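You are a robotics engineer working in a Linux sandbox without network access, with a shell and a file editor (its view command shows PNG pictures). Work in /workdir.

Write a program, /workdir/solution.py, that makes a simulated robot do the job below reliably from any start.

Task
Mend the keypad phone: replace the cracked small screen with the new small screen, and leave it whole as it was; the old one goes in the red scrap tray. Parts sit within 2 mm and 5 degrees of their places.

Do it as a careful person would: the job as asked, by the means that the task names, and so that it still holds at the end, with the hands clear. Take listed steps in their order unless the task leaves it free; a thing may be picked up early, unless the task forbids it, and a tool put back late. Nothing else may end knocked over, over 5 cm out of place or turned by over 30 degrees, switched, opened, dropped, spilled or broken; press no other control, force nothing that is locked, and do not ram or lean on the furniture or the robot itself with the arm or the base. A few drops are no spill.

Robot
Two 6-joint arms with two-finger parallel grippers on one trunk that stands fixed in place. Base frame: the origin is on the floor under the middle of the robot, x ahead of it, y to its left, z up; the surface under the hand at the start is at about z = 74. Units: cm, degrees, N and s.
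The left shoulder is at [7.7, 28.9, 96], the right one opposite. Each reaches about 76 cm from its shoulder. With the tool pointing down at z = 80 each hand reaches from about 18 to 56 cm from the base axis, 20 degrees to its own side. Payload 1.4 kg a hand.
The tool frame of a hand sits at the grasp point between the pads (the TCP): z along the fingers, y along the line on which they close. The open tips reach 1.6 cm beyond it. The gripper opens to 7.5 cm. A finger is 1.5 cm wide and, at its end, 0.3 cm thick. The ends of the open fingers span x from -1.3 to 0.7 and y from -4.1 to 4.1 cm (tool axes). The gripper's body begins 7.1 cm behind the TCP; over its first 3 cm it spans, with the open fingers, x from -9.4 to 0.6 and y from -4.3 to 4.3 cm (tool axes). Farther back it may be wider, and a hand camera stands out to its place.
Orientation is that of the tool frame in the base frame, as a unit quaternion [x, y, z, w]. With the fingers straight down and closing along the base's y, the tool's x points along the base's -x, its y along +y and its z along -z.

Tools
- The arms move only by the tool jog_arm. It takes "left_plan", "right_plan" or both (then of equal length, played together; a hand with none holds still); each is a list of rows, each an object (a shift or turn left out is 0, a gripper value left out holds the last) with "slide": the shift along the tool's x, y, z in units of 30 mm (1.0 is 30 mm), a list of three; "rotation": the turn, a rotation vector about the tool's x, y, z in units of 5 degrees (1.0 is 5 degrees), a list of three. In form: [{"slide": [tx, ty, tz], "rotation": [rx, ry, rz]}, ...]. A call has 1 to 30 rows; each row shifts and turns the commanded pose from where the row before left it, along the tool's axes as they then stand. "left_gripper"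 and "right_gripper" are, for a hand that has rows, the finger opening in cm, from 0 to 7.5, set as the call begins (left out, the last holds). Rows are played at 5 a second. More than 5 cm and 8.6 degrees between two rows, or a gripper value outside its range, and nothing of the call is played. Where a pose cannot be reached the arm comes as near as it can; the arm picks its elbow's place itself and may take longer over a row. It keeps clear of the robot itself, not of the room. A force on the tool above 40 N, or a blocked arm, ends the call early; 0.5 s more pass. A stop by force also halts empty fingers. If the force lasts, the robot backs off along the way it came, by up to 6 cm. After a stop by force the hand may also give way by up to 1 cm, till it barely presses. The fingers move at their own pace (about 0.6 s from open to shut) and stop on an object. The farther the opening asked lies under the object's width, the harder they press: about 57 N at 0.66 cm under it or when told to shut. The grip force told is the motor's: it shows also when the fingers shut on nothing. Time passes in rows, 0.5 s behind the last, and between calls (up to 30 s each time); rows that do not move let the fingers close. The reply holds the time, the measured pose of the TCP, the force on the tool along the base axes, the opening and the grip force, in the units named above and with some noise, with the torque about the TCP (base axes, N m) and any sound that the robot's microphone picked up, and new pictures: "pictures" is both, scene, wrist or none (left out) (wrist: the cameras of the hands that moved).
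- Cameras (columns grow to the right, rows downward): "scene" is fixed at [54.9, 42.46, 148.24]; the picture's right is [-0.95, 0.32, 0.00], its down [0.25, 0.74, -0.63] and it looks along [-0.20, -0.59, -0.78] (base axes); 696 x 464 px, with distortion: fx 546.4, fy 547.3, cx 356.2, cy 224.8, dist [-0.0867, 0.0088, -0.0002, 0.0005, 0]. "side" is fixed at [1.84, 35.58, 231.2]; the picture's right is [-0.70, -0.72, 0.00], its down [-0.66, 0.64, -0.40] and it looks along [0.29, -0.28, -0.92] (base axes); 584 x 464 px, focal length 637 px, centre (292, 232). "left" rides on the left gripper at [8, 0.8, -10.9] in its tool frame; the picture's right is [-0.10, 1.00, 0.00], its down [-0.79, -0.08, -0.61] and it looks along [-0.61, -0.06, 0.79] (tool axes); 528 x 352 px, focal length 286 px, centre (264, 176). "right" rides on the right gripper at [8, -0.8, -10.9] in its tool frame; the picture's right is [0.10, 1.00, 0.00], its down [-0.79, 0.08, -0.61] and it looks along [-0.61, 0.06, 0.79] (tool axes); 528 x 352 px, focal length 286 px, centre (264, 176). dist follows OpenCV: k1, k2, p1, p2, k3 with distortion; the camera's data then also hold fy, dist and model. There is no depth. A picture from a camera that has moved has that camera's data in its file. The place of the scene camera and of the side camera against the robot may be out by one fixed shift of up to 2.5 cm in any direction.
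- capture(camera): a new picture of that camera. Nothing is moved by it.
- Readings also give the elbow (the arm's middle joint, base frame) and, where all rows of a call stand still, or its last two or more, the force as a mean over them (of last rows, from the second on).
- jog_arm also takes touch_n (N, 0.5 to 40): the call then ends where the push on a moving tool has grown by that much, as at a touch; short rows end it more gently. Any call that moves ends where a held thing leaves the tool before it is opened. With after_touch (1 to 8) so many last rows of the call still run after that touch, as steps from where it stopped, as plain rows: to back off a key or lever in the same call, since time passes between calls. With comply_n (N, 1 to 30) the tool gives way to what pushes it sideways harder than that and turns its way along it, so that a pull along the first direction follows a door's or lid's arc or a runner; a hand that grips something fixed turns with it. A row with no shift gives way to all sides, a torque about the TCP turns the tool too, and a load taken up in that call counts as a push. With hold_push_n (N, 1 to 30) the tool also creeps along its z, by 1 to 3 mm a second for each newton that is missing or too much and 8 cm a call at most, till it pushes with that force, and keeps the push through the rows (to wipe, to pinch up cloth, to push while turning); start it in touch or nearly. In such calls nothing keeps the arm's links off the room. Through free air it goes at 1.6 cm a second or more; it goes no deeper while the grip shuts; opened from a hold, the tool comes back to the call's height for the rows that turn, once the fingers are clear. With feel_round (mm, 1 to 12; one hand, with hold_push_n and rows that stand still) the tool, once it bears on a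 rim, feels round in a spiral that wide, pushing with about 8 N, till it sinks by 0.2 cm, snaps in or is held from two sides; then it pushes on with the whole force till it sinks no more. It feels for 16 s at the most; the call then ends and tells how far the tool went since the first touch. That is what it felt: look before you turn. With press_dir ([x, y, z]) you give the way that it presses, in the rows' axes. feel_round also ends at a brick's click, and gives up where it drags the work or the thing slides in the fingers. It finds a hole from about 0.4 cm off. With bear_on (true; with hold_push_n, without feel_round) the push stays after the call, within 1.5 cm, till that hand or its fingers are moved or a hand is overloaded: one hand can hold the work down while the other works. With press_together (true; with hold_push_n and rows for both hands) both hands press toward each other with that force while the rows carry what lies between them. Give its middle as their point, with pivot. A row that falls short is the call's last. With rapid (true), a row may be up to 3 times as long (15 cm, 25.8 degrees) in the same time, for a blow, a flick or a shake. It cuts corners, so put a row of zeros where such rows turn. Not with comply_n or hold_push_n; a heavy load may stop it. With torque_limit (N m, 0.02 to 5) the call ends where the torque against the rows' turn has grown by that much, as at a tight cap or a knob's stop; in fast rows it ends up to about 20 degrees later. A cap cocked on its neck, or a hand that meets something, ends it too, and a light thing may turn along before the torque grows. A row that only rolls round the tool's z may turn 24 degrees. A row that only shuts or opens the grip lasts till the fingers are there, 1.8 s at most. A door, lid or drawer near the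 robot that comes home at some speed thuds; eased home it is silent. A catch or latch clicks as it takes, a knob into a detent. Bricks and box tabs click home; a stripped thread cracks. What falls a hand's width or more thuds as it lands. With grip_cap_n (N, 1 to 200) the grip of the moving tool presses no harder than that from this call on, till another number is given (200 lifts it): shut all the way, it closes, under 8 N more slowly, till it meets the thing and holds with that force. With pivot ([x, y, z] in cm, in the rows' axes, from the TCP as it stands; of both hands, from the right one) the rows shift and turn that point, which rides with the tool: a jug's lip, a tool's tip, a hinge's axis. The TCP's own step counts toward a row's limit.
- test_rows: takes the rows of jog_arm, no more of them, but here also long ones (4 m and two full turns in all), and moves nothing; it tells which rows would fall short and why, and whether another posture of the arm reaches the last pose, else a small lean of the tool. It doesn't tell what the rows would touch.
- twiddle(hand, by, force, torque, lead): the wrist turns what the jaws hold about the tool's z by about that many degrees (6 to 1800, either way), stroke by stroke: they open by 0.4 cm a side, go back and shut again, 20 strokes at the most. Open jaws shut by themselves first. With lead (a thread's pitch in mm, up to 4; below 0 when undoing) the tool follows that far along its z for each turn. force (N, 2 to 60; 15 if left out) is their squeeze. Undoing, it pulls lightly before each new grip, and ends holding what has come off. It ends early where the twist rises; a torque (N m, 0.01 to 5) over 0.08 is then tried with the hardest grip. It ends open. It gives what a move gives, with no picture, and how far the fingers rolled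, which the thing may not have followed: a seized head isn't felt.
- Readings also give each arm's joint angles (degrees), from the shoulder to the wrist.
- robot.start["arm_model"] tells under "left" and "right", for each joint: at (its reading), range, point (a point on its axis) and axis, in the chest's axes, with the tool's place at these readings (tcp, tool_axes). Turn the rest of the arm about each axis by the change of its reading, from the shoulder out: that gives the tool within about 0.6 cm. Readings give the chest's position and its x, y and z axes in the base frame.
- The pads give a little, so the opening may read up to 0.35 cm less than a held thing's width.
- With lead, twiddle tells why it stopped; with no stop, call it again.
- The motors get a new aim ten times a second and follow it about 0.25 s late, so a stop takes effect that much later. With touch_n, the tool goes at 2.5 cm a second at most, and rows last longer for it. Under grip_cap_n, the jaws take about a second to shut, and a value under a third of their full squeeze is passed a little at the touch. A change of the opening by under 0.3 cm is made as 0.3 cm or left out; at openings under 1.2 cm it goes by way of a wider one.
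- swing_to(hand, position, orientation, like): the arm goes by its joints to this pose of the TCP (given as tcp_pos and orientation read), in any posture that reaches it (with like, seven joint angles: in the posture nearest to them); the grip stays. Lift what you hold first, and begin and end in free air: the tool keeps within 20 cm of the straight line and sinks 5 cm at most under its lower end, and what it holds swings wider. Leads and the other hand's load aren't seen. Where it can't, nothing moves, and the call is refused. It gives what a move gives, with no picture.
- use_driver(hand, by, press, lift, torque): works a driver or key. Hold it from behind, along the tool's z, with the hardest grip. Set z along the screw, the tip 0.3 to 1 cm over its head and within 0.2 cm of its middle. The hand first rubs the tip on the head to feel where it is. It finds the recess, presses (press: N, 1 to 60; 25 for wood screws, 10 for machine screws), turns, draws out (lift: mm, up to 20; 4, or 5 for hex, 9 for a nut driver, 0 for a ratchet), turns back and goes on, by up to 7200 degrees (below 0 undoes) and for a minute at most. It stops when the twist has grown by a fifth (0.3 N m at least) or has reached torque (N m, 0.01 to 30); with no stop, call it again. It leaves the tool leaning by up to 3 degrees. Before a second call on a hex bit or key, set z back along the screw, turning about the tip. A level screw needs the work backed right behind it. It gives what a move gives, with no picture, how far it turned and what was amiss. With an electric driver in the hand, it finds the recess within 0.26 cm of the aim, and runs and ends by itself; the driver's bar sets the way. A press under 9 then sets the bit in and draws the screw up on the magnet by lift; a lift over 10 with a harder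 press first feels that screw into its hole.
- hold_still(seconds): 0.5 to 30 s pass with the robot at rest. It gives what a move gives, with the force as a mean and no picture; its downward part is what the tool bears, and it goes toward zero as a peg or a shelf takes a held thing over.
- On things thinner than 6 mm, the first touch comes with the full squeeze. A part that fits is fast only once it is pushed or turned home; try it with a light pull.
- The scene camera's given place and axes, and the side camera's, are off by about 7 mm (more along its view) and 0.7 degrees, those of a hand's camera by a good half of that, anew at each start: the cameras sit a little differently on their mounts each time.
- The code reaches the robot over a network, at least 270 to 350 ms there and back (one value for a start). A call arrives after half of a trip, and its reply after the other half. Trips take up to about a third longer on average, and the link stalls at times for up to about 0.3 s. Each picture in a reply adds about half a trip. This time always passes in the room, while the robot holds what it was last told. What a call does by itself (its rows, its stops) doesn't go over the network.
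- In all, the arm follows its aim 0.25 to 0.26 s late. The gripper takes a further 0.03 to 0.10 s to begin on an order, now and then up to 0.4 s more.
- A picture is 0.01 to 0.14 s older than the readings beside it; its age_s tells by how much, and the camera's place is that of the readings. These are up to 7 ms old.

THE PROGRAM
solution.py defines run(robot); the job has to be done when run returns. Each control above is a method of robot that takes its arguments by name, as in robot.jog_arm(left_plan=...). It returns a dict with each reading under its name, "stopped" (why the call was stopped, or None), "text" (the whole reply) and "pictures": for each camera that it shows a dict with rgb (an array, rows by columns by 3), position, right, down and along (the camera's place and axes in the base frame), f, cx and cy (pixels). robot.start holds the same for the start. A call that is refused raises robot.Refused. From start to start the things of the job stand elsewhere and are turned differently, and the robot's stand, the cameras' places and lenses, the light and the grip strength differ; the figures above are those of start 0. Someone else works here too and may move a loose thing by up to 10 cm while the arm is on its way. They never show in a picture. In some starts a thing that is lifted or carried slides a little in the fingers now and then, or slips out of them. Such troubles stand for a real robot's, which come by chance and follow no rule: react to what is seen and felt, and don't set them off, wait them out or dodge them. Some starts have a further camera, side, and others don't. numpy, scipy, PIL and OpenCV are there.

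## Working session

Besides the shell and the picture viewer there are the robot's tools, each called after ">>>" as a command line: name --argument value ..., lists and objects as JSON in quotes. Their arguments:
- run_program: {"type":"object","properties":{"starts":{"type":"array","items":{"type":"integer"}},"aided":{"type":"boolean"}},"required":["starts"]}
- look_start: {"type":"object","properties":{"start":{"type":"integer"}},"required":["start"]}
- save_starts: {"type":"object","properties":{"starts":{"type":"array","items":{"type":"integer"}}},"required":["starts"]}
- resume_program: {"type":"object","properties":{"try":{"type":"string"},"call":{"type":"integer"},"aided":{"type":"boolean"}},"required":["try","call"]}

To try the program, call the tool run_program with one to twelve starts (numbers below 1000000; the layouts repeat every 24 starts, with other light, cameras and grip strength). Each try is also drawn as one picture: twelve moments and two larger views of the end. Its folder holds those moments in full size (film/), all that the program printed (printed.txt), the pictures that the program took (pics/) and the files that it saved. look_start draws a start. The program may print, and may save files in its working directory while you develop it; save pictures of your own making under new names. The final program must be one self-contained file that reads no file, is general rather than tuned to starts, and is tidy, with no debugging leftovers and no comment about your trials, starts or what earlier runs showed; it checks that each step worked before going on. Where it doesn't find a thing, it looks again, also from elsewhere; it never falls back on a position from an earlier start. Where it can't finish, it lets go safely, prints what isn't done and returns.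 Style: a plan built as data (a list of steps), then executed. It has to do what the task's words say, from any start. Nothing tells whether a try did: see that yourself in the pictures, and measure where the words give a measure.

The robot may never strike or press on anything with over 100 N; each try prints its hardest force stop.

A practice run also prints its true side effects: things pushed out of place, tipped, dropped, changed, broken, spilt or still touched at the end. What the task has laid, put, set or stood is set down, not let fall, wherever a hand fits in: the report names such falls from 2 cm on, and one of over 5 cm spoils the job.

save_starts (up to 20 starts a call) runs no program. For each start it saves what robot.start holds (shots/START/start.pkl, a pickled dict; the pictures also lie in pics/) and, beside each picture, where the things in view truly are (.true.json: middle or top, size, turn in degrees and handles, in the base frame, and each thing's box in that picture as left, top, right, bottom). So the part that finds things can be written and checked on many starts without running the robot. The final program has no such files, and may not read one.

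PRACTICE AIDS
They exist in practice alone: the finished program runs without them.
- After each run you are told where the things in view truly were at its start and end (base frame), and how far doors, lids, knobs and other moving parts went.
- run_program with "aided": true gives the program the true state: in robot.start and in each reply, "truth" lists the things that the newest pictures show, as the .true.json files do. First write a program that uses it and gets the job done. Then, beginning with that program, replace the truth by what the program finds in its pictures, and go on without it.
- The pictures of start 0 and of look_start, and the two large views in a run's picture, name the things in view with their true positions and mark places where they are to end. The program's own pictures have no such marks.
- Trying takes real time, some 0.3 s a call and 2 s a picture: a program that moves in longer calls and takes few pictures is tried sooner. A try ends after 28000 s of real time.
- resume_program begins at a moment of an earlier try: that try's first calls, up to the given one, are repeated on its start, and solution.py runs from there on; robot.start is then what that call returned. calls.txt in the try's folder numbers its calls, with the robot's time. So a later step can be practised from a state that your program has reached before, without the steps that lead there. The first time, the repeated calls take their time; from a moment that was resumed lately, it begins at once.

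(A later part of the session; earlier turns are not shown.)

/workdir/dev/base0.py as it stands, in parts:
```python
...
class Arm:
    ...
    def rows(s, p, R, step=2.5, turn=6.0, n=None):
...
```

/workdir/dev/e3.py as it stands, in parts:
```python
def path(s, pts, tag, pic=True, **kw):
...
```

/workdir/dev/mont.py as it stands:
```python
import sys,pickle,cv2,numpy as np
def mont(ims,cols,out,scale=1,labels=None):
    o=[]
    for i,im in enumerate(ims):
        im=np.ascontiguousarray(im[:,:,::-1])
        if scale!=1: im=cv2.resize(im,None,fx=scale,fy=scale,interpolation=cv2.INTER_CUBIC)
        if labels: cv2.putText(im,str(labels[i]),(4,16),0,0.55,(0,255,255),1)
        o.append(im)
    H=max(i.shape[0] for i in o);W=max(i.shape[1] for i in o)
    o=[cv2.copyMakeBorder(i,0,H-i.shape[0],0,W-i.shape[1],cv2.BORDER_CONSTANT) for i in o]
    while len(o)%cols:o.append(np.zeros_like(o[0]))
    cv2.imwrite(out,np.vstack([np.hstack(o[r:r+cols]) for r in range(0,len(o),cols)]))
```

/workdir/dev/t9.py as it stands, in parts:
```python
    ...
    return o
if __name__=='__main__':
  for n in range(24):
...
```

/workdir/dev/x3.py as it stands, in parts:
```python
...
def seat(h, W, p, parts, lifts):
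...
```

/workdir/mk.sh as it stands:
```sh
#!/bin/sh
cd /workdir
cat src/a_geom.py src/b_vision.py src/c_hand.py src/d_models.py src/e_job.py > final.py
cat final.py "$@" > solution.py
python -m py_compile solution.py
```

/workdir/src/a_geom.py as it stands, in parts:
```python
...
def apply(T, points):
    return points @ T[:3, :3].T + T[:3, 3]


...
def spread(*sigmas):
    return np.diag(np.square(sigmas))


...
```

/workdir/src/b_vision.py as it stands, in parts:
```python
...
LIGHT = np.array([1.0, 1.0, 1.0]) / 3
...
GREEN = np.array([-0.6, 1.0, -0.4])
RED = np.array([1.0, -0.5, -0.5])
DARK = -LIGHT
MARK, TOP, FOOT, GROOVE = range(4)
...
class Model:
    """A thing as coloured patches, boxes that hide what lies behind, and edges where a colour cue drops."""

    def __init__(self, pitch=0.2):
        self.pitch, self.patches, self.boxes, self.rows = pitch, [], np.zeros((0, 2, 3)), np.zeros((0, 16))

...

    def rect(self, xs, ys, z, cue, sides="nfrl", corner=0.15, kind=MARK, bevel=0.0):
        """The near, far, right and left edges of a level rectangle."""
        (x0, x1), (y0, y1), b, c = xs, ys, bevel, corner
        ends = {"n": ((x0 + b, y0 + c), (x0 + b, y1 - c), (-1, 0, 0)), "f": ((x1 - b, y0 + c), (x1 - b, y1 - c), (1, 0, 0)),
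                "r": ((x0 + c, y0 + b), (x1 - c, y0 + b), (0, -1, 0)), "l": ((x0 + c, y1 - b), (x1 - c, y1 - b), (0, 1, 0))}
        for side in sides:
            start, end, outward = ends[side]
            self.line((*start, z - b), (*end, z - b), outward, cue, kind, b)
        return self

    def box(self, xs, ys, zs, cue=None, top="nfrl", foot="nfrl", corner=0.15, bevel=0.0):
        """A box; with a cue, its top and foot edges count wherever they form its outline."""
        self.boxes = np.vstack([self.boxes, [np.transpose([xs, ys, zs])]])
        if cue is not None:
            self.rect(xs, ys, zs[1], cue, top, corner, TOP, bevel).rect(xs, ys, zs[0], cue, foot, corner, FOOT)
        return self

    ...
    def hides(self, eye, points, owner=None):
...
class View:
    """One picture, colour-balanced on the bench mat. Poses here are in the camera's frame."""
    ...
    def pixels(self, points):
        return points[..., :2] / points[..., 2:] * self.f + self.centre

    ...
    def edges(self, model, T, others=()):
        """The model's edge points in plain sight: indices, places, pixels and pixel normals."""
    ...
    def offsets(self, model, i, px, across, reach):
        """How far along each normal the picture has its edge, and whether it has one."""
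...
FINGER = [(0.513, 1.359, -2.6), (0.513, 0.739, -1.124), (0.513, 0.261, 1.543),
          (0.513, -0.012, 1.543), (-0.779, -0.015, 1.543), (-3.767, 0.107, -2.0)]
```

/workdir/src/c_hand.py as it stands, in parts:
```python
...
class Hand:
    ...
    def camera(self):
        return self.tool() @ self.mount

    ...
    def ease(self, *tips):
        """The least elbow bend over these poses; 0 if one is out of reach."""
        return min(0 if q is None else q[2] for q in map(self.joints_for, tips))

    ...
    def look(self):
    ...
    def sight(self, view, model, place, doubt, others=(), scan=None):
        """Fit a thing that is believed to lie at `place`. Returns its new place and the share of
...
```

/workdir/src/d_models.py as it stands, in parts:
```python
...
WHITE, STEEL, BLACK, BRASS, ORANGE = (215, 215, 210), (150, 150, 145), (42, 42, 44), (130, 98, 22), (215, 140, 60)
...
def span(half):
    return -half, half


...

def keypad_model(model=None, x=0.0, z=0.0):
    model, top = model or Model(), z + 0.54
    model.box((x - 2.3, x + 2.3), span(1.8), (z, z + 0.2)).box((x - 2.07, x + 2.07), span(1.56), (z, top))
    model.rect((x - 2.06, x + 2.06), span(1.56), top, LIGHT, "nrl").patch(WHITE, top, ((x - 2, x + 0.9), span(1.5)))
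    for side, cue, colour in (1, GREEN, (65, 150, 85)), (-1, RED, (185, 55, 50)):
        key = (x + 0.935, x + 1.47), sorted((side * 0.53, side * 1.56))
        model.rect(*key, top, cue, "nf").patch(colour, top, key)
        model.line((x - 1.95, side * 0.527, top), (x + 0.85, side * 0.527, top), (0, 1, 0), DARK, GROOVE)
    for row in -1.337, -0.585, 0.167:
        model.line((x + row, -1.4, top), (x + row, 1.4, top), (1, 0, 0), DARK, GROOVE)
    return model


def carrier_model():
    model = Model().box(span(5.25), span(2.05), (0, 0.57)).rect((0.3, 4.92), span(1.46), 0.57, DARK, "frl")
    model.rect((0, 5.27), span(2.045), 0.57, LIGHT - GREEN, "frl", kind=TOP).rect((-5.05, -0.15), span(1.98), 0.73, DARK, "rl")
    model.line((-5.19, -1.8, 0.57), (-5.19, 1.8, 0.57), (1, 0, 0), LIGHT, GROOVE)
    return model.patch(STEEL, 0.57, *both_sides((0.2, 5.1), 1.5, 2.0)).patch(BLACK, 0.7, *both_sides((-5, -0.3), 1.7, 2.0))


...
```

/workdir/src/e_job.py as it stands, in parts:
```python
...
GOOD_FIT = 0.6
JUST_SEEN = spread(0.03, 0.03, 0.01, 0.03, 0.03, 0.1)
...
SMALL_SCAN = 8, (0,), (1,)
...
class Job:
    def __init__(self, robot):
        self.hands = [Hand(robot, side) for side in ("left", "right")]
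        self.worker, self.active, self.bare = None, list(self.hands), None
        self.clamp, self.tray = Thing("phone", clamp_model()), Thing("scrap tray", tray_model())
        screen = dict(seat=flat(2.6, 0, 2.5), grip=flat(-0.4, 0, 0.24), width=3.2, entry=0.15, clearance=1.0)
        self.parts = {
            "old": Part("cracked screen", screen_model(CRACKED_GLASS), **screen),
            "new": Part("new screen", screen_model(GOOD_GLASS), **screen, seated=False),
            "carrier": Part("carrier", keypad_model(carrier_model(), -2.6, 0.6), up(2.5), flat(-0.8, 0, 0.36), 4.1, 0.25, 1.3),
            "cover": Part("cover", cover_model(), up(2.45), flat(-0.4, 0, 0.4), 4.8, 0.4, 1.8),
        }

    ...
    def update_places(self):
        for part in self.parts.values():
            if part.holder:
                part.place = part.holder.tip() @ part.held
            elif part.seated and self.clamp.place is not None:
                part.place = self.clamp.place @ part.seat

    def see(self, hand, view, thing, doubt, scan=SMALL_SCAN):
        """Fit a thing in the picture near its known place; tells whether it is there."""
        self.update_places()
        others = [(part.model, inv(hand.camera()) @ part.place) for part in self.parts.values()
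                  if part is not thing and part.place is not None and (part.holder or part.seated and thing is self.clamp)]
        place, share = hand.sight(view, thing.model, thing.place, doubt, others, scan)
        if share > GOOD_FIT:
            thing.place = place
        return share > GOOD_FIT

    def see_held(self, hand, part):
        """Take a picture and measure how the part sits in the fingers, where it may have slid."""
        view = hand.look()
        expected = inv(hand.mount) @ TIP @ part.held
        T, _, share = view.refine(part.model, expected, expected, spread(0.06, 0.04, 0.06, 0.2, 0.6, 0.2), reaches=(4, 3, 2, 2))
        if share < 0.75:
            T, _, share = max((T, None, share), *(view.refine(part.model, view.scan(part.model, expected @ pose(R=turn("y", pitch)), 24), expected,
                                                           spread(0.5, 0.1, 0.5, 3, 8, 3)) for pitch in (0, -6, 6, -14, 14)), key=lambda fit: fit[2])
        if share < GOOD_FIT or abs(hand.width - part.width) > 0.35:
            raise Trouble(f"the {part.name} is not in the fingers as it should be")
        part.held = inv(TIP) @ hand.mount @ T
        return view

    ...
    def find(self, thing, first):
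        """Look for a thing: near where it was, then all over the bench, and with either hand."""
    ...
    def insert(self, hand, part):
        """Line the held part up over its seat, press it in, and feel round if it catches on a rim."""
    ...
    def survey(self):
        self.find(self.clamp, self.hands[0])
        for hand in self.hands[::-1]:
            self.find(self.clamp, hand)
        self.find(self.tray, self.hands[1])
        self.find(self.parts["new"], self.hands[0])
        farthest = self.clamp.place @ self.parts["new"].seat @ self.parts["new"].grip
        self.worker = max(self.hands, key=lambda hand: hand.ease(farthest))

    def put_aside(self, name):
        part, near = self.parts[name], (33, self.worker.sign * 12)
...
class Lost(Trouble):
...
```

```bash
cd /workdir && cat runs/010_start23/trace.txt | cut -c1-200 | head -40; cat dev/off.py; cat dev/film.py; ls runs/010_start0 runs/010_start0/pics | head -50
```

```text
#0 calibrate left 0.89
#0 calibrate right 0.96
#0 == find phone left
#3 spot left phone [51.  5. 74.  0.]
#5 spot left phone [51.5   4.25 74.    0.  ]
#5 see phone 0.96  at [51.46  4.05 74.01  0.01 -0.01 -0.47] 
#5 == find phone right
#8 spot right phone [51.25  5.75 74.    0.  ]
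#10 spot right phone [51.25  5.5  74.    0.  ]
#10 see phone 0.96  at [51.07  5.17 74.    0.01  0.02  1.18] 
#10 == find phone left
#13 spot left phone [51.75  4.   74.    0.  ]
#15 spot left phone [51.75  4.   74.    0.  ]
#15 see phone 0.96  at [52.02  3.82 74.   -0.    0.   -0.69] 
#15 == find scrap tray right
#18 spot right scrap tray [ 48.75 -15.75  74.   -30.  ]
#20 spot right scrap tray [ 49.25 -16.25  74.   -30.  ]
#20 see scrap tray 1.00  at [ 48.72 -16.4   74.01   0.02   0.05 -27.29] true [48.9, -16.8, 74.5] -28.0 0
#20 == find new screen left
#23 spot left new screen [50.25 20.   74.   24.  ]
#25 spot left new screen [50.25 19.75 74.   24.  ]
#25 see new screen 0.88 tip [ -0.17   0.65   5.46  -0.02   0.03 -38.26] at [49.36 20.04 75.03  0.48  0.37 24.84] true [48.8, 19.7, 75.3] 26.0 0
#25 see new screen 0.74 tip [ -0.18   0.63   5.48   0.26   0.18 -38.23] at [49.41 20.04 75.05  0.    0.   24.85] true [48.8, 19.7, 75.3] 26.0 0
#27 free [33.   12.25]
#27 == pick left cover
#29 see phone 0.46  at [52.02  3.82 74.   -0.    0.   -0.69] 
#29 Traceback (most recent call last):
  File "solution.py", line 913, in run
    plain_run(Spy(robot))
    ~~~~~~~~~^^^^^^^^^^^^
  File "solution.py", line 858, in run
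    step(job, *arguments)
    ~~~~^^^^^^^^^^^^^^^^^
  File "solution.py", line 790, in put_aside
    self.fetch(self.worker, part)
    ~~~~~~~~~~^^^^^^^^^^^^^^^^^^^
  File "solution.py", line 743, in fetch
    self.pick(hand, part)
    ~~~~~~~~~^^^^^^^^^^^^
  File "solution.py", line 884, in g
import sys,pickle
sys.path.insert(0,'dev')
from mont import mont
for f in ('a_geom','b_vision','c_hand','d_models'): exec(open(f'src/{f}.py').read())
exec(open('dev/x0.py').read())
def load(run): return pickle.load(open(f'runs/{run}/log.pkl','rb'))
class Fake:
    def __init__(s,start): s.start=start
def hand_at(L,k,side,start):
    """Hand as it was after call k (1-based), with the errors that the following call had"""
    h=Hand(Fake(pickle.load(open(f'shots/{start%24}/start.pkl','rb'))),side)
    r=L[k-1]['r'];q=np.array(r[side+'_joint angles'])
    h.q=q[[0,1,3,4,5,6]];h.note(r)
    st=L[min(k,len(L)-1)]['st'][side];h.errors,h.mount=st['errors'],st['mount'];h.doubt=spread(*[.3]*6)
    return h
def ortho(v,T,xs,ys,z,k=40,grid=True):
    X,Y=np.meshgrid(np.arange(xs[1],xs[0],-1/k),np.arange(ys[1],ys[0],-1/k),indexing='ij')
    px=v.pixels(apply(T,np.dstack([X,Y,0*X+z]))).astype(np.float32)
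    im=np.clip(cv2.remap(v.rgb,px,None,cv2.INTER_CUBIC),0,255).astype(np.uint8)
    if grid:
        for x in np.arange(np.ceil(xs[0]*2)/2,xs[1],.5):
            for y in np.arange(np.ceil(ys[0]*2)/2,ys[1],.5):
                cv2.circle(im,(int(round((ys[1]-y)*k)),int(round((xs[1]-x)*k))),2 if x%1==0 and y%1==0 else 1,(255,255,0) if x==0 or y==0 else (255,0,255),-1)
    return im
def draw(v,lasts,k=3):
    im=cv2.resize(np.clip(v.rgb,0,255).astype(np.uint8),None,fx=k,fy=k,interpolation=cv2.INTER_CUBIC)
    for l in lasts:
        for u,n,d,ok,r in zip(l['u'],l['n'],l['d'],l['ok'],l['r']):
            p=((u+n*(d-r))+.5)*k-.5
            cv2.circle(im,tuple((p*8).astype(int)),8,(255,0,255) if not ok else (0,255,0) if abs(r)<.8 else (255,0,0),-1,cv2.LINE_AA,3)
    return im
def frozen(build,D,counts):
    it=iter(counts);old=Model.count
    Model.count=lambda s,l:next(it)
    try: return build(D)
    finally: Model.count=old
def counts_of(build,D):
    c=[];old=Model.count
    def f(s,l): c.append(old(s,l));return c[-1]
    Model.count=f
    try: build(D)
    finally: Model.count=old
    return c
def bundle(D,free,obs,reaches=(6,5,4,3,3,2,2),edges=True):
    """obs: dict(v,T,build,[others],[sig])"""
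    D=dict(D);D0=dict(D);names=list(free);K=len(names)
    builds=list({o['build'] for o in obs});counts={b:counts_of(b,D) for b in builds}
    for reach in reaches:
        M={b:frozen(b,D,counts[b]) for b in builds}
        for o in obs:
            v,m=o['v'],M[o['build']];i,P,u,n=v.edges(m,o['T'],o.get('others',()));d,ok=v.offsets(m,i,u,n,reach)
            o.update(i=i,n=n,goal=(u*n).sum(1)+d,ok=ok,u=u,d=d)
        for k in range(3):
            M={b:frozen(b,D,counts[b]) for b in builds};MS={b:[frozen(b,{**D,a:D[a]+1e-3},counts[b]) for a in names] for b in builds}
            N=K+6*len(obs);H=np.zeros((N,N));g=np.zeros(N)
            for a,nm in enumerate(names):H[a,a]=1/free[nm]**2;g[a]=(D0[nm]-D[nm])/free[nm]**2
            for j,o in enumerate(obs):
                v,T,i,n=o['v'],o['T'],o['i'],o['n'];eye=inv(T)[:3,3];m=M[o['build']]
                f=lambda mm:(v.pixels(apply(T,mm.outline(eye)[0][i]))*n).sum(1)
                b=f(m);r=o['goal']-b;o['r']=r
                J=np.c_[np.array([(f(mm)-b)/1e-3 for mm in MS[o['build']]]).reshape(K,len(b)).T,v.slopes(T,m.outline(eye)[0][i],n)]
                c=max(0.5,reach*0.6*0.6**k);w=o['ok']/(1+(r/c)**2)**2
                ix=np.r_[np.arange(K),K+6*j+np.arange(6)]
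                H[np.ix_(ix,ix)]+=(J.T*w)@J;g[ix]+=(J.T*w)@r
                H[ix[K:],ix[K:]]+=1/np.array(o.get('sig',[1,1,1,3,3,3]))**2
            x=np.linalg.solve(H,g)
            for a,nm in enumerate(names):D[nm]+=x[a]
            for j,o in enumerate(obs):o['T']=o['T']@to_pose(x[K+6*j:K+6*j+6])
    C=np.sqrt(np.diag(inv(H)))
    print(' '.join('%s=%.3f(%.0f)'%(nm,D[nm],C[a]*1000) for a,nm in enumerate(names)))
    if edges:
      for b in builds:
        m=M[b];O=[o for o in obs if o['build'] is b]
        r,ok,i=[np.concatenate([o[k] for o in O]) for k in ('r','ok','i')];lid=m.edge[i]
        print(b.__name__,'; '.join('%s%s n%d in%.2f m%.2f s%.2f'%(np.round(m.at[m.edge==k].mean(0),1).tolist(),'MTFG'[int(m.kind[m.edge==k][0])],(lid==k).sum(),(ok&(abs(r)<.8))[lid==k].mean(),np.median(r[ok&(lid==k)]),1.48*np.median(abs(r[ok&(lid==k)]))) for k in np.unique(lid) if (ok&(lid==k)).sum()>3))
    return D
import sys;sys.path.insert(0,'dev')
from mont import *
run=sys.argv[1];L=pickle.load(open(f'runs/{run}/log.pkl','rb'))
ks=[int(k) for k in sys.argv[2].split(',')] if len(sys.argv)>2 and sys.argv[2]!='all' else [i+1 for i,l in enumerate(L) if l['r'].get('pictures')]
y0,y1,x0,x1=map(int,sys.argv[3].split(',')) if len(sys.argv)>3 else (0,260,100,420)
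sc=float(sys.argv[4]) if len(sys.argv)>4 else 1.3
ims=[[p for c,p in L[k-1]['r']['pictures'].items() if c in('left','right')][0]['rgb'][y0:y1,x0:x1] for k in ks]
mont(ims,max(1,int(2000/((x1-x0)*sc))),'pics/a.png',sc,ks)
runs/010_start0:
calls.txt
film
film.png
log.pkl
pics
printed.txt
solution.py
trace.txt

runs/010_start0/pics:
000_left.json
000_left.png
000_right.json
000_right.png
000_scene.json
000_scene.png
000_side.json
000_side.png
003_left.json
003_left.png
006_left.json
006_left.png
010_right.json
010_right.png
012_right.json
012_right.png
015_right.json
015_right.png
017_right.json
017_right.png
020_right.json
020_right.png
022_right.json
022_right.png
025_right.json
025_right.png
027_right.json
027_right.png
031_left.json
031_left.png
034_left.json
034_left.png
038_right.json
038_right.png
040_right.json
040_right.png
044_left.json
044_left.png
047_left.json
```

```bash
cd /workdir && cat dev/mont.py && cat > dev/fits.py <<'EOF'
import sys,pickle
sys.path.insert(0,'dev')
from mont import mont
for f in ('a_geom','b_vision','c_hand','d_models'): exec(open(f'src/{f}.py').read())
def load(run): return pickle.load(open(f'runs/{run}/log.pkl','rb'))
def model_of(rows,boxes):
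    m=Model();m.rows,m.boxes=rows,boxes
    m.at,m.along,m.outward,m.cue=np.split(rows[:,:12],4,axis=1);m.kind,m.bevel=rows[:,12],rows[:,13];m.owner,m.edge=rows[:,14].astype(int),rows[:,15].astype(int)
    return m
def view_at(L,k):
    l=L[k-1];side=l['kw']['camera'];v=View(l['r']['pictures'][side]);st=l['st'][side]
    for s in (-1,1):
        c=(np.array(FINGER+[(-3.0,0.1,-7.0),(0.5,4.5,-7.0),(0.5,3.2,-5.2)])+[0,st['width']/2,0])*[1,s,1]
        cv2.fillPoly(v.masked,[v.pixels(apply(inv(st['mount']),c)).round().astype(np.int32)],1)
    v.masked[int(v.pixels(apply(inv(st['mount']),np.array([0.5,0,-5.5])))[1]):]=1
    v.masked=cv2.dilate(v.masked,np.ones((7,7),np.uint8))
    return v
def draw(v,fits,k=3):
    im=cv2.resize(np.clip(v.rgb,0,255).astype(np.uint8),None,fx=k,fy=k,interpolation=cv2.INTER_CUBIC)
    for f in fits:
        m=model_of(f[0],f[1]);others=[(model_of(a,b),T) for a,b,T in (f[4] if len(f)>4 else [])]
        i,P,px,n=v.edges(m,f[2],others)
        if len(i)==0: continue
        d,ok=v.offsets(m,i,px,n,2)
        for u,dd,o in zip(px,d,ok):
            p=(u+.5)*k-.5
            cv2.circle(im,tuple((p*8).astype(int)),10,(255,0,255) if not o else (0,255,0) if abs(dd)<.8 else (255,0,0),-1,cv2.LINE_AA,3)
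    return im
if __name__=='__main__':
    ims,lab=[],[]
    y0,y1,x0,x1=map(int,sys.argv[2].split(','))
    k=int(sys.argv[3]) if len(sys.argv)>3 else 3
    for item in sys.argv[1].split(','):
        run,c=item.split(':');L=load(run)
        for c in c.split('+'):
            c=int(c);v=view_at(L,c)
            fits=L[c-1]['fits']; last={}
            for f in fits: last[len(f[0])]=f
            ims.append(draw(v,last.values(),k)[y0*k:y1*k,x0*k:x1*k]);lab.append('%s %d %s'%(run,c,np.round([f[3] for f in fits],2)))
    mont(ims,max(1,2000//((x1-x0)*k)),'pics/a.png',1,lab)
EOF
sed -i 's/LOG\[-1\]\[.fits.\].append((model.rows, model.boxes, r\[0\], r\[2\]))/LOG[-1]["fits"].append((model.rows, model.boxes, r[0], r[2], [(m.rows, m.boxes, t) for m, t in (a[2] if len(a) > 2 else k.get("others", ()))]))/' dev/spy.py && grep -n "fits" dev/spy.py && python dev/fits.py 010_start0:10+42,010_start23:29+5 0,300,100,430 3
```

```text
import sys,pickle,cv2,numpy as np
def mont(ims,cols,out,scale=1,labels=None):
    o=[]
    for i,im in enumerate(ims):
        im=np.ascontiguousarray(im[:,:,::-1])
        if scale!=1: im=cv2.resize(im,None,fx=scale,fy=scale,interpolation=cv2.INTER_CUBIC)
        if labels: cv2.putText(im,str(labels[i]),(4,16),0,0.55,(0,255,255),1)
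        o.append(im)
    H=max(i.shape[0] for i in o);W=max(i.shape[1] for i in o)
    o=[cv2.copyMakeBorder(i,0,H-i.shape[0],0,W-i.shape[1],cv2.BORDER_CONSTANT) for i in o]
    while len(o)%cols:o.append(np.zeros_like(o[0]))
    cv2.imwrite(out,np.vstack([np.hstack(o[r:r+cols]) for r in range(0,len(o),cols)]))
11:            LOG.append(dict(call=name, kw=kw, r=r, tag='', st={h.side: dict(errors=h.errors.copy(), mount=h.mount.copy(), command=h.command.copy(), q=h.q.copy(), width=h.width) for h in JOB[0].hands}, fits=[]))
35:    if LOG: LOG[-1]["fits"].append((model.rows, model.boxes, r[0], r[2], [(m.rows, m.boxes, t) for m, t in (a[2] if len(a) > 2 else k.get("others", ()))]))
```

View /workdir/pics/a.png

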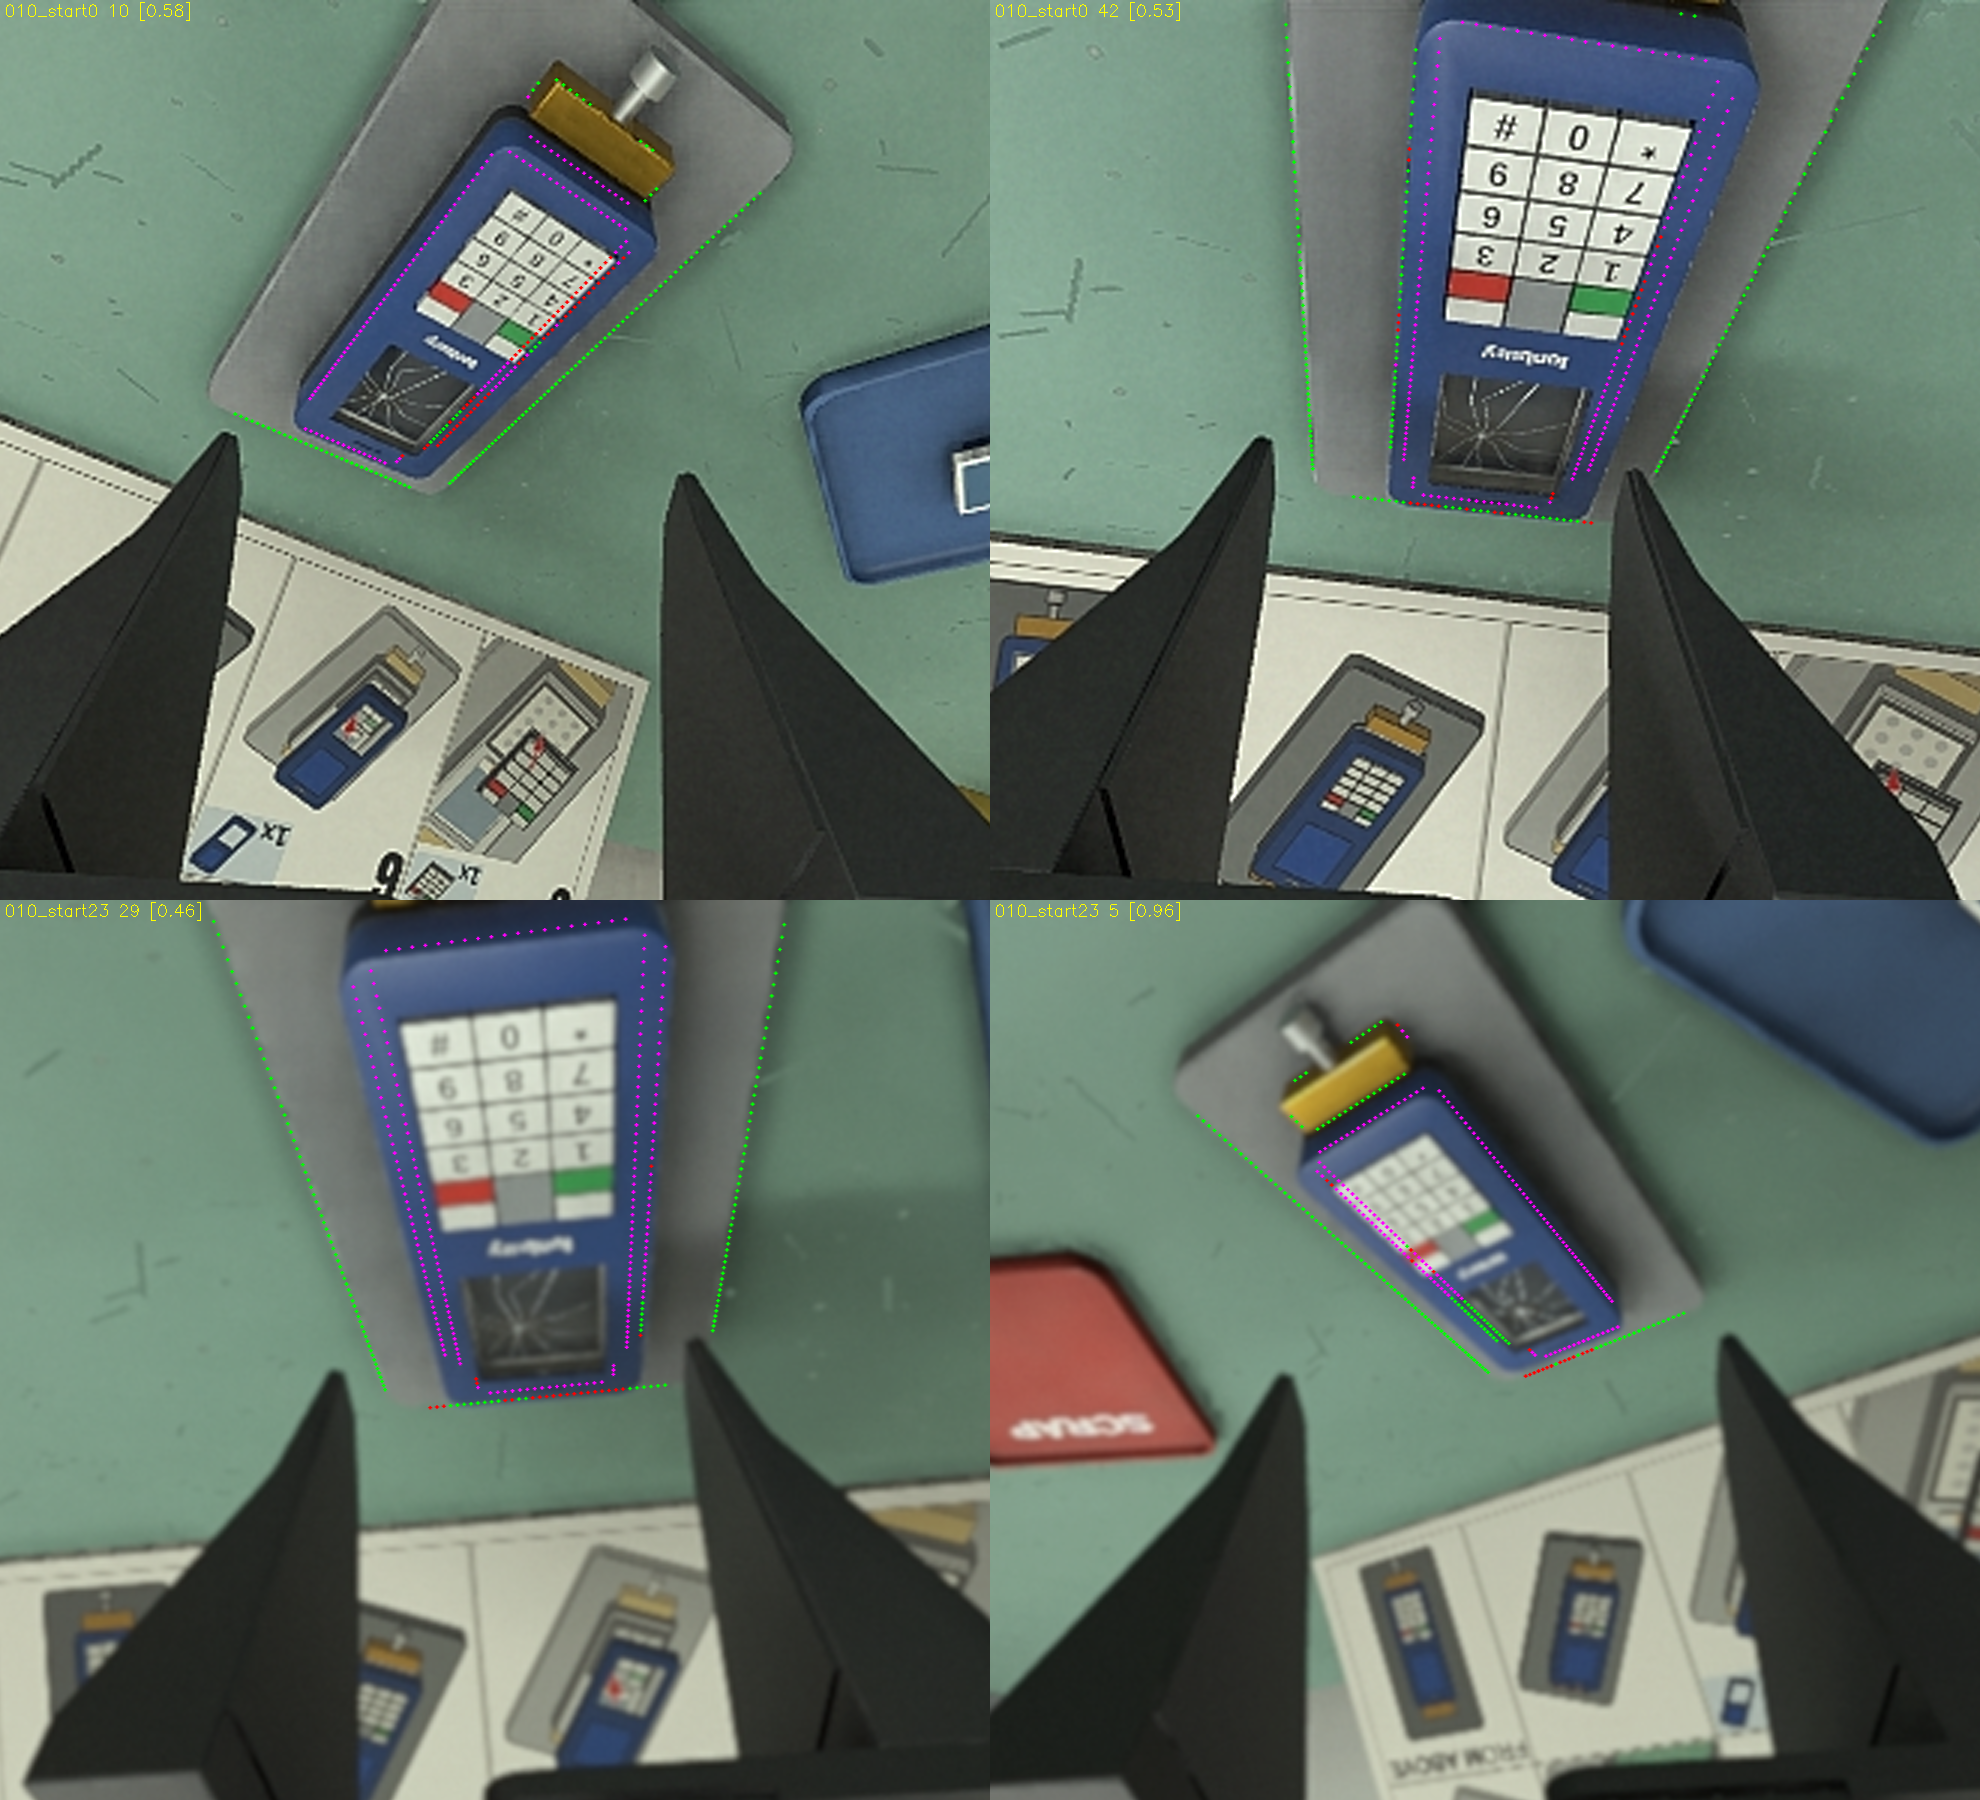

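```bash
cd /workdir && python - <<'EOF'
import re
p='src/b_vision.py';s=open(p).read()
old=s[s.index('    def __init__(self, pitch=0.2):'):s.index('    def rect(self')]
new='''    at, along, outward, cue, kind, bevel, owner = (
        property(lambda self, columns=columns: self.rows[:, columns]) for columns in np.s_[0:3, 3:6, 6:9, 9:12, 12, 13, 14])

    def __init__(self, pitch=0.2):
        self.pitch, self.patches, self.boxes, self.rows = pitch, [], np.zeros((0, 2, 3)), np.zeros((0, 15))

    def patch(self, colour, z, *rects):
        self.patches.append((colour, z, rects))
        return self

    def line(self, a, b, outward, cue, kind=MARK, bevel=0.0):
        a, b = np.array(a, float), np.array(b, float)
        count = max(2, round(norm(b - a) / self.pitch))
        shared = np.r_[(b - a) / norm(b - a), outward, cue, kind, bevel, len(self.boxes) - 1]
        self.rows = np.vstack([self.rows, [np.r_[a + (b - a) * (k + 0.5) / count, shared] for k in range(count)]])
        return self

    def add(self, other, at, edges=True):
        """Set another model at a point of this one; without its edges it only hides."""
        if edges:
            self.rows = np.vstack([self.rows, other.rows + np.r_[at, np.zeros(11), len(self.boxes)]])
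        self.boxes = np.vstack([self.boxes, other.boxes + at])
        return self

'''
s=s.replace(old,new);open(p,'w').write(s)
p='src/d_models.py';s=open(p).read()
old=s[s.index('def keypad_model'):s.index('def carrier_model')]
new='''def keypad_model():
    top = 0.54
    model = Model().box(span(2.3), span(1.8), (0, 0.2)).box(span(2.07), span(1.56), (0, top))
    model.rect(span(2.06), span(1.56), top, LIGHT, "nrl").patch(WHITE, top, ((-2, 0.9), span(1.5)))
    for side, cue, colour in (1, GREEN, (65, 150, 85)), (-1, RED, (185, 55, 50)):
        key = (0.935, 1.47), sorted((side * 0.53, side * 1.56))
        model.rect(*key, top, cue, "nf").patch(colour, top, key)
        model.line((-1.95, side * 0.527, top), (0.85, side * 0.527, top), (0, 1, 0), DARK, GROOVE)
    for x in -1.337, -0.585, 0.167:
        model.line((x, -1.4, top), (x, 1.4, top), (1, 0, 0), DARK, GROOVE)
    return model


'''
s=s.replace(old,new);open(p,'w').write(s)
p='src/b_vision.py';s=open(p).read()
s=s.replace('''        self.boxes = np.vstack([self.boxes, other.boxes + at])
        return self
''','''        self.boxes = np.vstack([self.boxes, other.boxes + at])
        return self
''')
open(p,'w').write(s)
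p='dev/fits.py';s=open(p).read()
s=re.sub(r'    m.at,m.along.*\n','',s);open(p,'w').write(s)
EOF
grep -n "np.s_" src/b_vision.py
```

```text
27:        property(lambda self, columns=columns: self.rows[:, columns]) for columns in np.s_[0:3, 3:6, 6:9, 9:12, 12, 13, 14])
```

```bash
cd /workdir && python - <<'EOF'
p='src/b_vision.py';s=open(p).read()
s=s.replace('''            self.rows = np.vstack([self.rows, other.rows + np.r_[at, np.zeros(11), len(self.boxes)]])
''','''            self.rows = np.vstack([self.rows, other.rows + np.r_[at, np.zeros(11), len(self.boxes)]])
            self.patches += [(colour, z + at[2], np.add(rects, np.c_[at[:2]])) for colour, z, rects in other.patches]
''')
open(p,'w').write(s)
p='src/e_job.py';s=open(p).read()
s=s.replace('keypad_model(carrier_model(), -2.6, 0.6)','carrier_model().add(keypad_model(), (-2.6, 0, 0.6))')
old=s[s.index('    def see(self'):s.index('    def see_held')]
new='''    def see(self, hand, view, thing, doubt, scan=SMALL_SCAN, unsure=None):
        """Fit a thing in the picture near its known place; tells whether it is there.
        The phone is fitted with the parts that sit in it, but for one whose seating is unsure."""
        self.update_places()
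        model = Model().add(thing.model, (0, 0, 0))
        for part in self.parts.values():
            if part.seated and thing is self.clamp:
                model.add(part.model, part.seat[:3, 3], edges=part is not unsure)
        held = [(part.model, inv(hand.camera()) @ part.place) for part in self.parts.values() if part.holder]
        place, share = hand.sight(view, model, thing.place, doubt, held, scan)
        if share > GOOD_FIT:
            thing.place = place
        return share > GOOD_FIT

'''
s=s.replace(old,new)
s=s.replace('''        view = hand.look()
        if not self.see(hand, view, self.clamp, JUST_SEEN):
            raise Lost(self.clamp)
        if not self.see(hand, view, part, spread(0.2''','''        view = hand.look()
        if not self.see(hand, view, self.clamp, JUST_SEEN, unsure=part):
            raise Lost(self.clamp)
        if not self.see(hand, view, part, spread(0.2''')
s=s.replace('''        self.find(self.clamp, self.hands[0])
        for hand in self.hands[::-1]:
            self.find(self.clamp, hand)
        self.find(self.tray, self.hands[1])
        self.find(self.parts["new"], self.hands[0])
''','''        left, right = self.hands
        for thing, hand in (self.clamp, right), (self.tray, right), (self.parts["new"], left):
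            self.find(thing, hand)
''')
s=s.replace('''        self.worker = max(self.hands, key=lambda hand: hand.ease(farthest))
''','''        self.worker = max(self.hands, key=lambda hand: hand.ease(farthest))
        self.find(self.clamp, self.worker)
''')
open(p,'w').write(s)
EOF
./mk.sh dev/spy.py
```

```text
(no output)
```

>>> run_program --starts '[0,23]' --aided true

```text
start 0: the program ran to its end; ended at 251 s after 158 calls; force stops 0; side effects: none; picture: runs/011_start0/film.png
truly, at the start (base frame, cm): new small screen middle [45.9, 14.4, 75.3], turned -119.0 degrees; steel carrier middle [51.0, -6.0, 76.9], turned -90.0 degrees; keypad middle [48.4, -6.0, 77.4], turned -90.0 degrees; keypad phone body middle [51.0, -6.0, 76.3], turned -90.0 degrees; blue phone cover middle [51.0, -6.0, 77.0], turned -90.0 degrees; cracked small screen middle [53.6, -6.0, 76.8], turned -90.0 degrees; red scrap tray top [51.7, -27.1, 74.4], turned -114.0 degrees; blue parts tray middle [45.9, 14.4, 74.5], turned -119.0 degrees; red scrap tray middle [51.7, -27.1, 74.5], turned -114.0 degrees; phone clamp middle [51.0, -6.0, 75.2], turned -90.0 degrees
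truly, at the end (base frame, cm): new small screen middle [53.6, -6.0, 76.8], turned -90.0 degrees; steel carrier middle [30.7, -5.6, 74.4], turned -89.0 degrees; keypad middle [28.1, -5.6, 74.9], turned -89.0 degrees; keypad phone body middle [51.0, -6.0, 76.3], turned -90.0 degrees; blue phone cover middle [32.5, -12.5, 74.5], turned -89.0 degrees; cracked small screen middle [51.5, -27.3, 74.6], turned -85.0 degrees; red scrap tray top [51.7, -27.1, 74.4], turned -114.0 degrees; phone clamp middle [51.0, -6.0, 75.2], turned -90.0 degrees; blue parts tray middle [45.9, 14.4, 74.5], turned -119.0 degrees; red scrap tray middle [51.7, -27.1, 74.5], turned -114.0 degrees
CRASH  *a, **k)
  File "solution.py", line 618, in see_held
    raise Trouble(f"the {part.name} is not in the fingers as it should be")
<run_path>.Trouble: the carrier is not in the fingers as it should be

start 23: the program ran to its end; ended at 78 s after 46 calls; force stops 0; side effects: none; picture: runs/011_start23/film.png
truly, at the start (base frame, cm): new small screen middle [48.8, 19.7, 75.3], turned -64.0 degrees; steel carrier middle [51.0, 4.0, 76.9], turned -90.0 degrees; keypad middle [48.4, 4.0, 77.4], turned -90.0 degrees; keypad phone body middle [51.0, 4.0, 76.3], turned -90.0 degrees; blue phone cover middle [51.0, 4.0, 77.0], turned -90.0 degrees; cracked small screen middle [53.6, 4.0, 76.8], turned -90.0 degrees; red scrap tray top [48.9, -16.8, 74.4], turned -118.0 degrees; red scrap tray middle [48.9, -16.8, 74.5], turned -118.0 degrees; blue parts tray middle [48.8, 19.7, 74.5], turned -64.0 degrees; phone clamp middle [51.0, 4.0, 75.2], turned -90.0 degrees
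truly, at the end (base frame, cm): new small screen middle [48.8, 19.7, 75.3], turned -64.0 degrees; steel carrier middle [51.0, 4.0, 76.9], turned -90.0 degrees; keypad middle [48.4, 4.0, 77.4], turned -90.0 degrees; keypad phone body middle [51.0, 4.0, 76.3], turned -90.0 degrees; blue phone cover middle [32.1, 12.0, 74.5], turned -89.0 degrees; cracked small screen middle [53.6, 4.0, 76.8], turned -90.0 degrees; red scrap tray top [48.9, -16.8, 74.4], turned -118.0 degrees; phone clamp middle [51.0, 4.0, 75.2], turned -90.0 degrees; blue parts tray middle [48.8, 19.7, 74.5], turned -64.0 degrees; red scrap tray middle [48.9, -16.8, 74.5], turned -118.0 degrees; keypad phone leaflet middle [78.7, 0.9, 87.3], turned -88.0 degrees
CRASH side} hand was stopped: {self.reply['stopped']}")
<run_path>.Trouble: the left hand was stopped: stopped in row 4 (left hand): the held thing left the tool; the commanded pose is now the measured one
```

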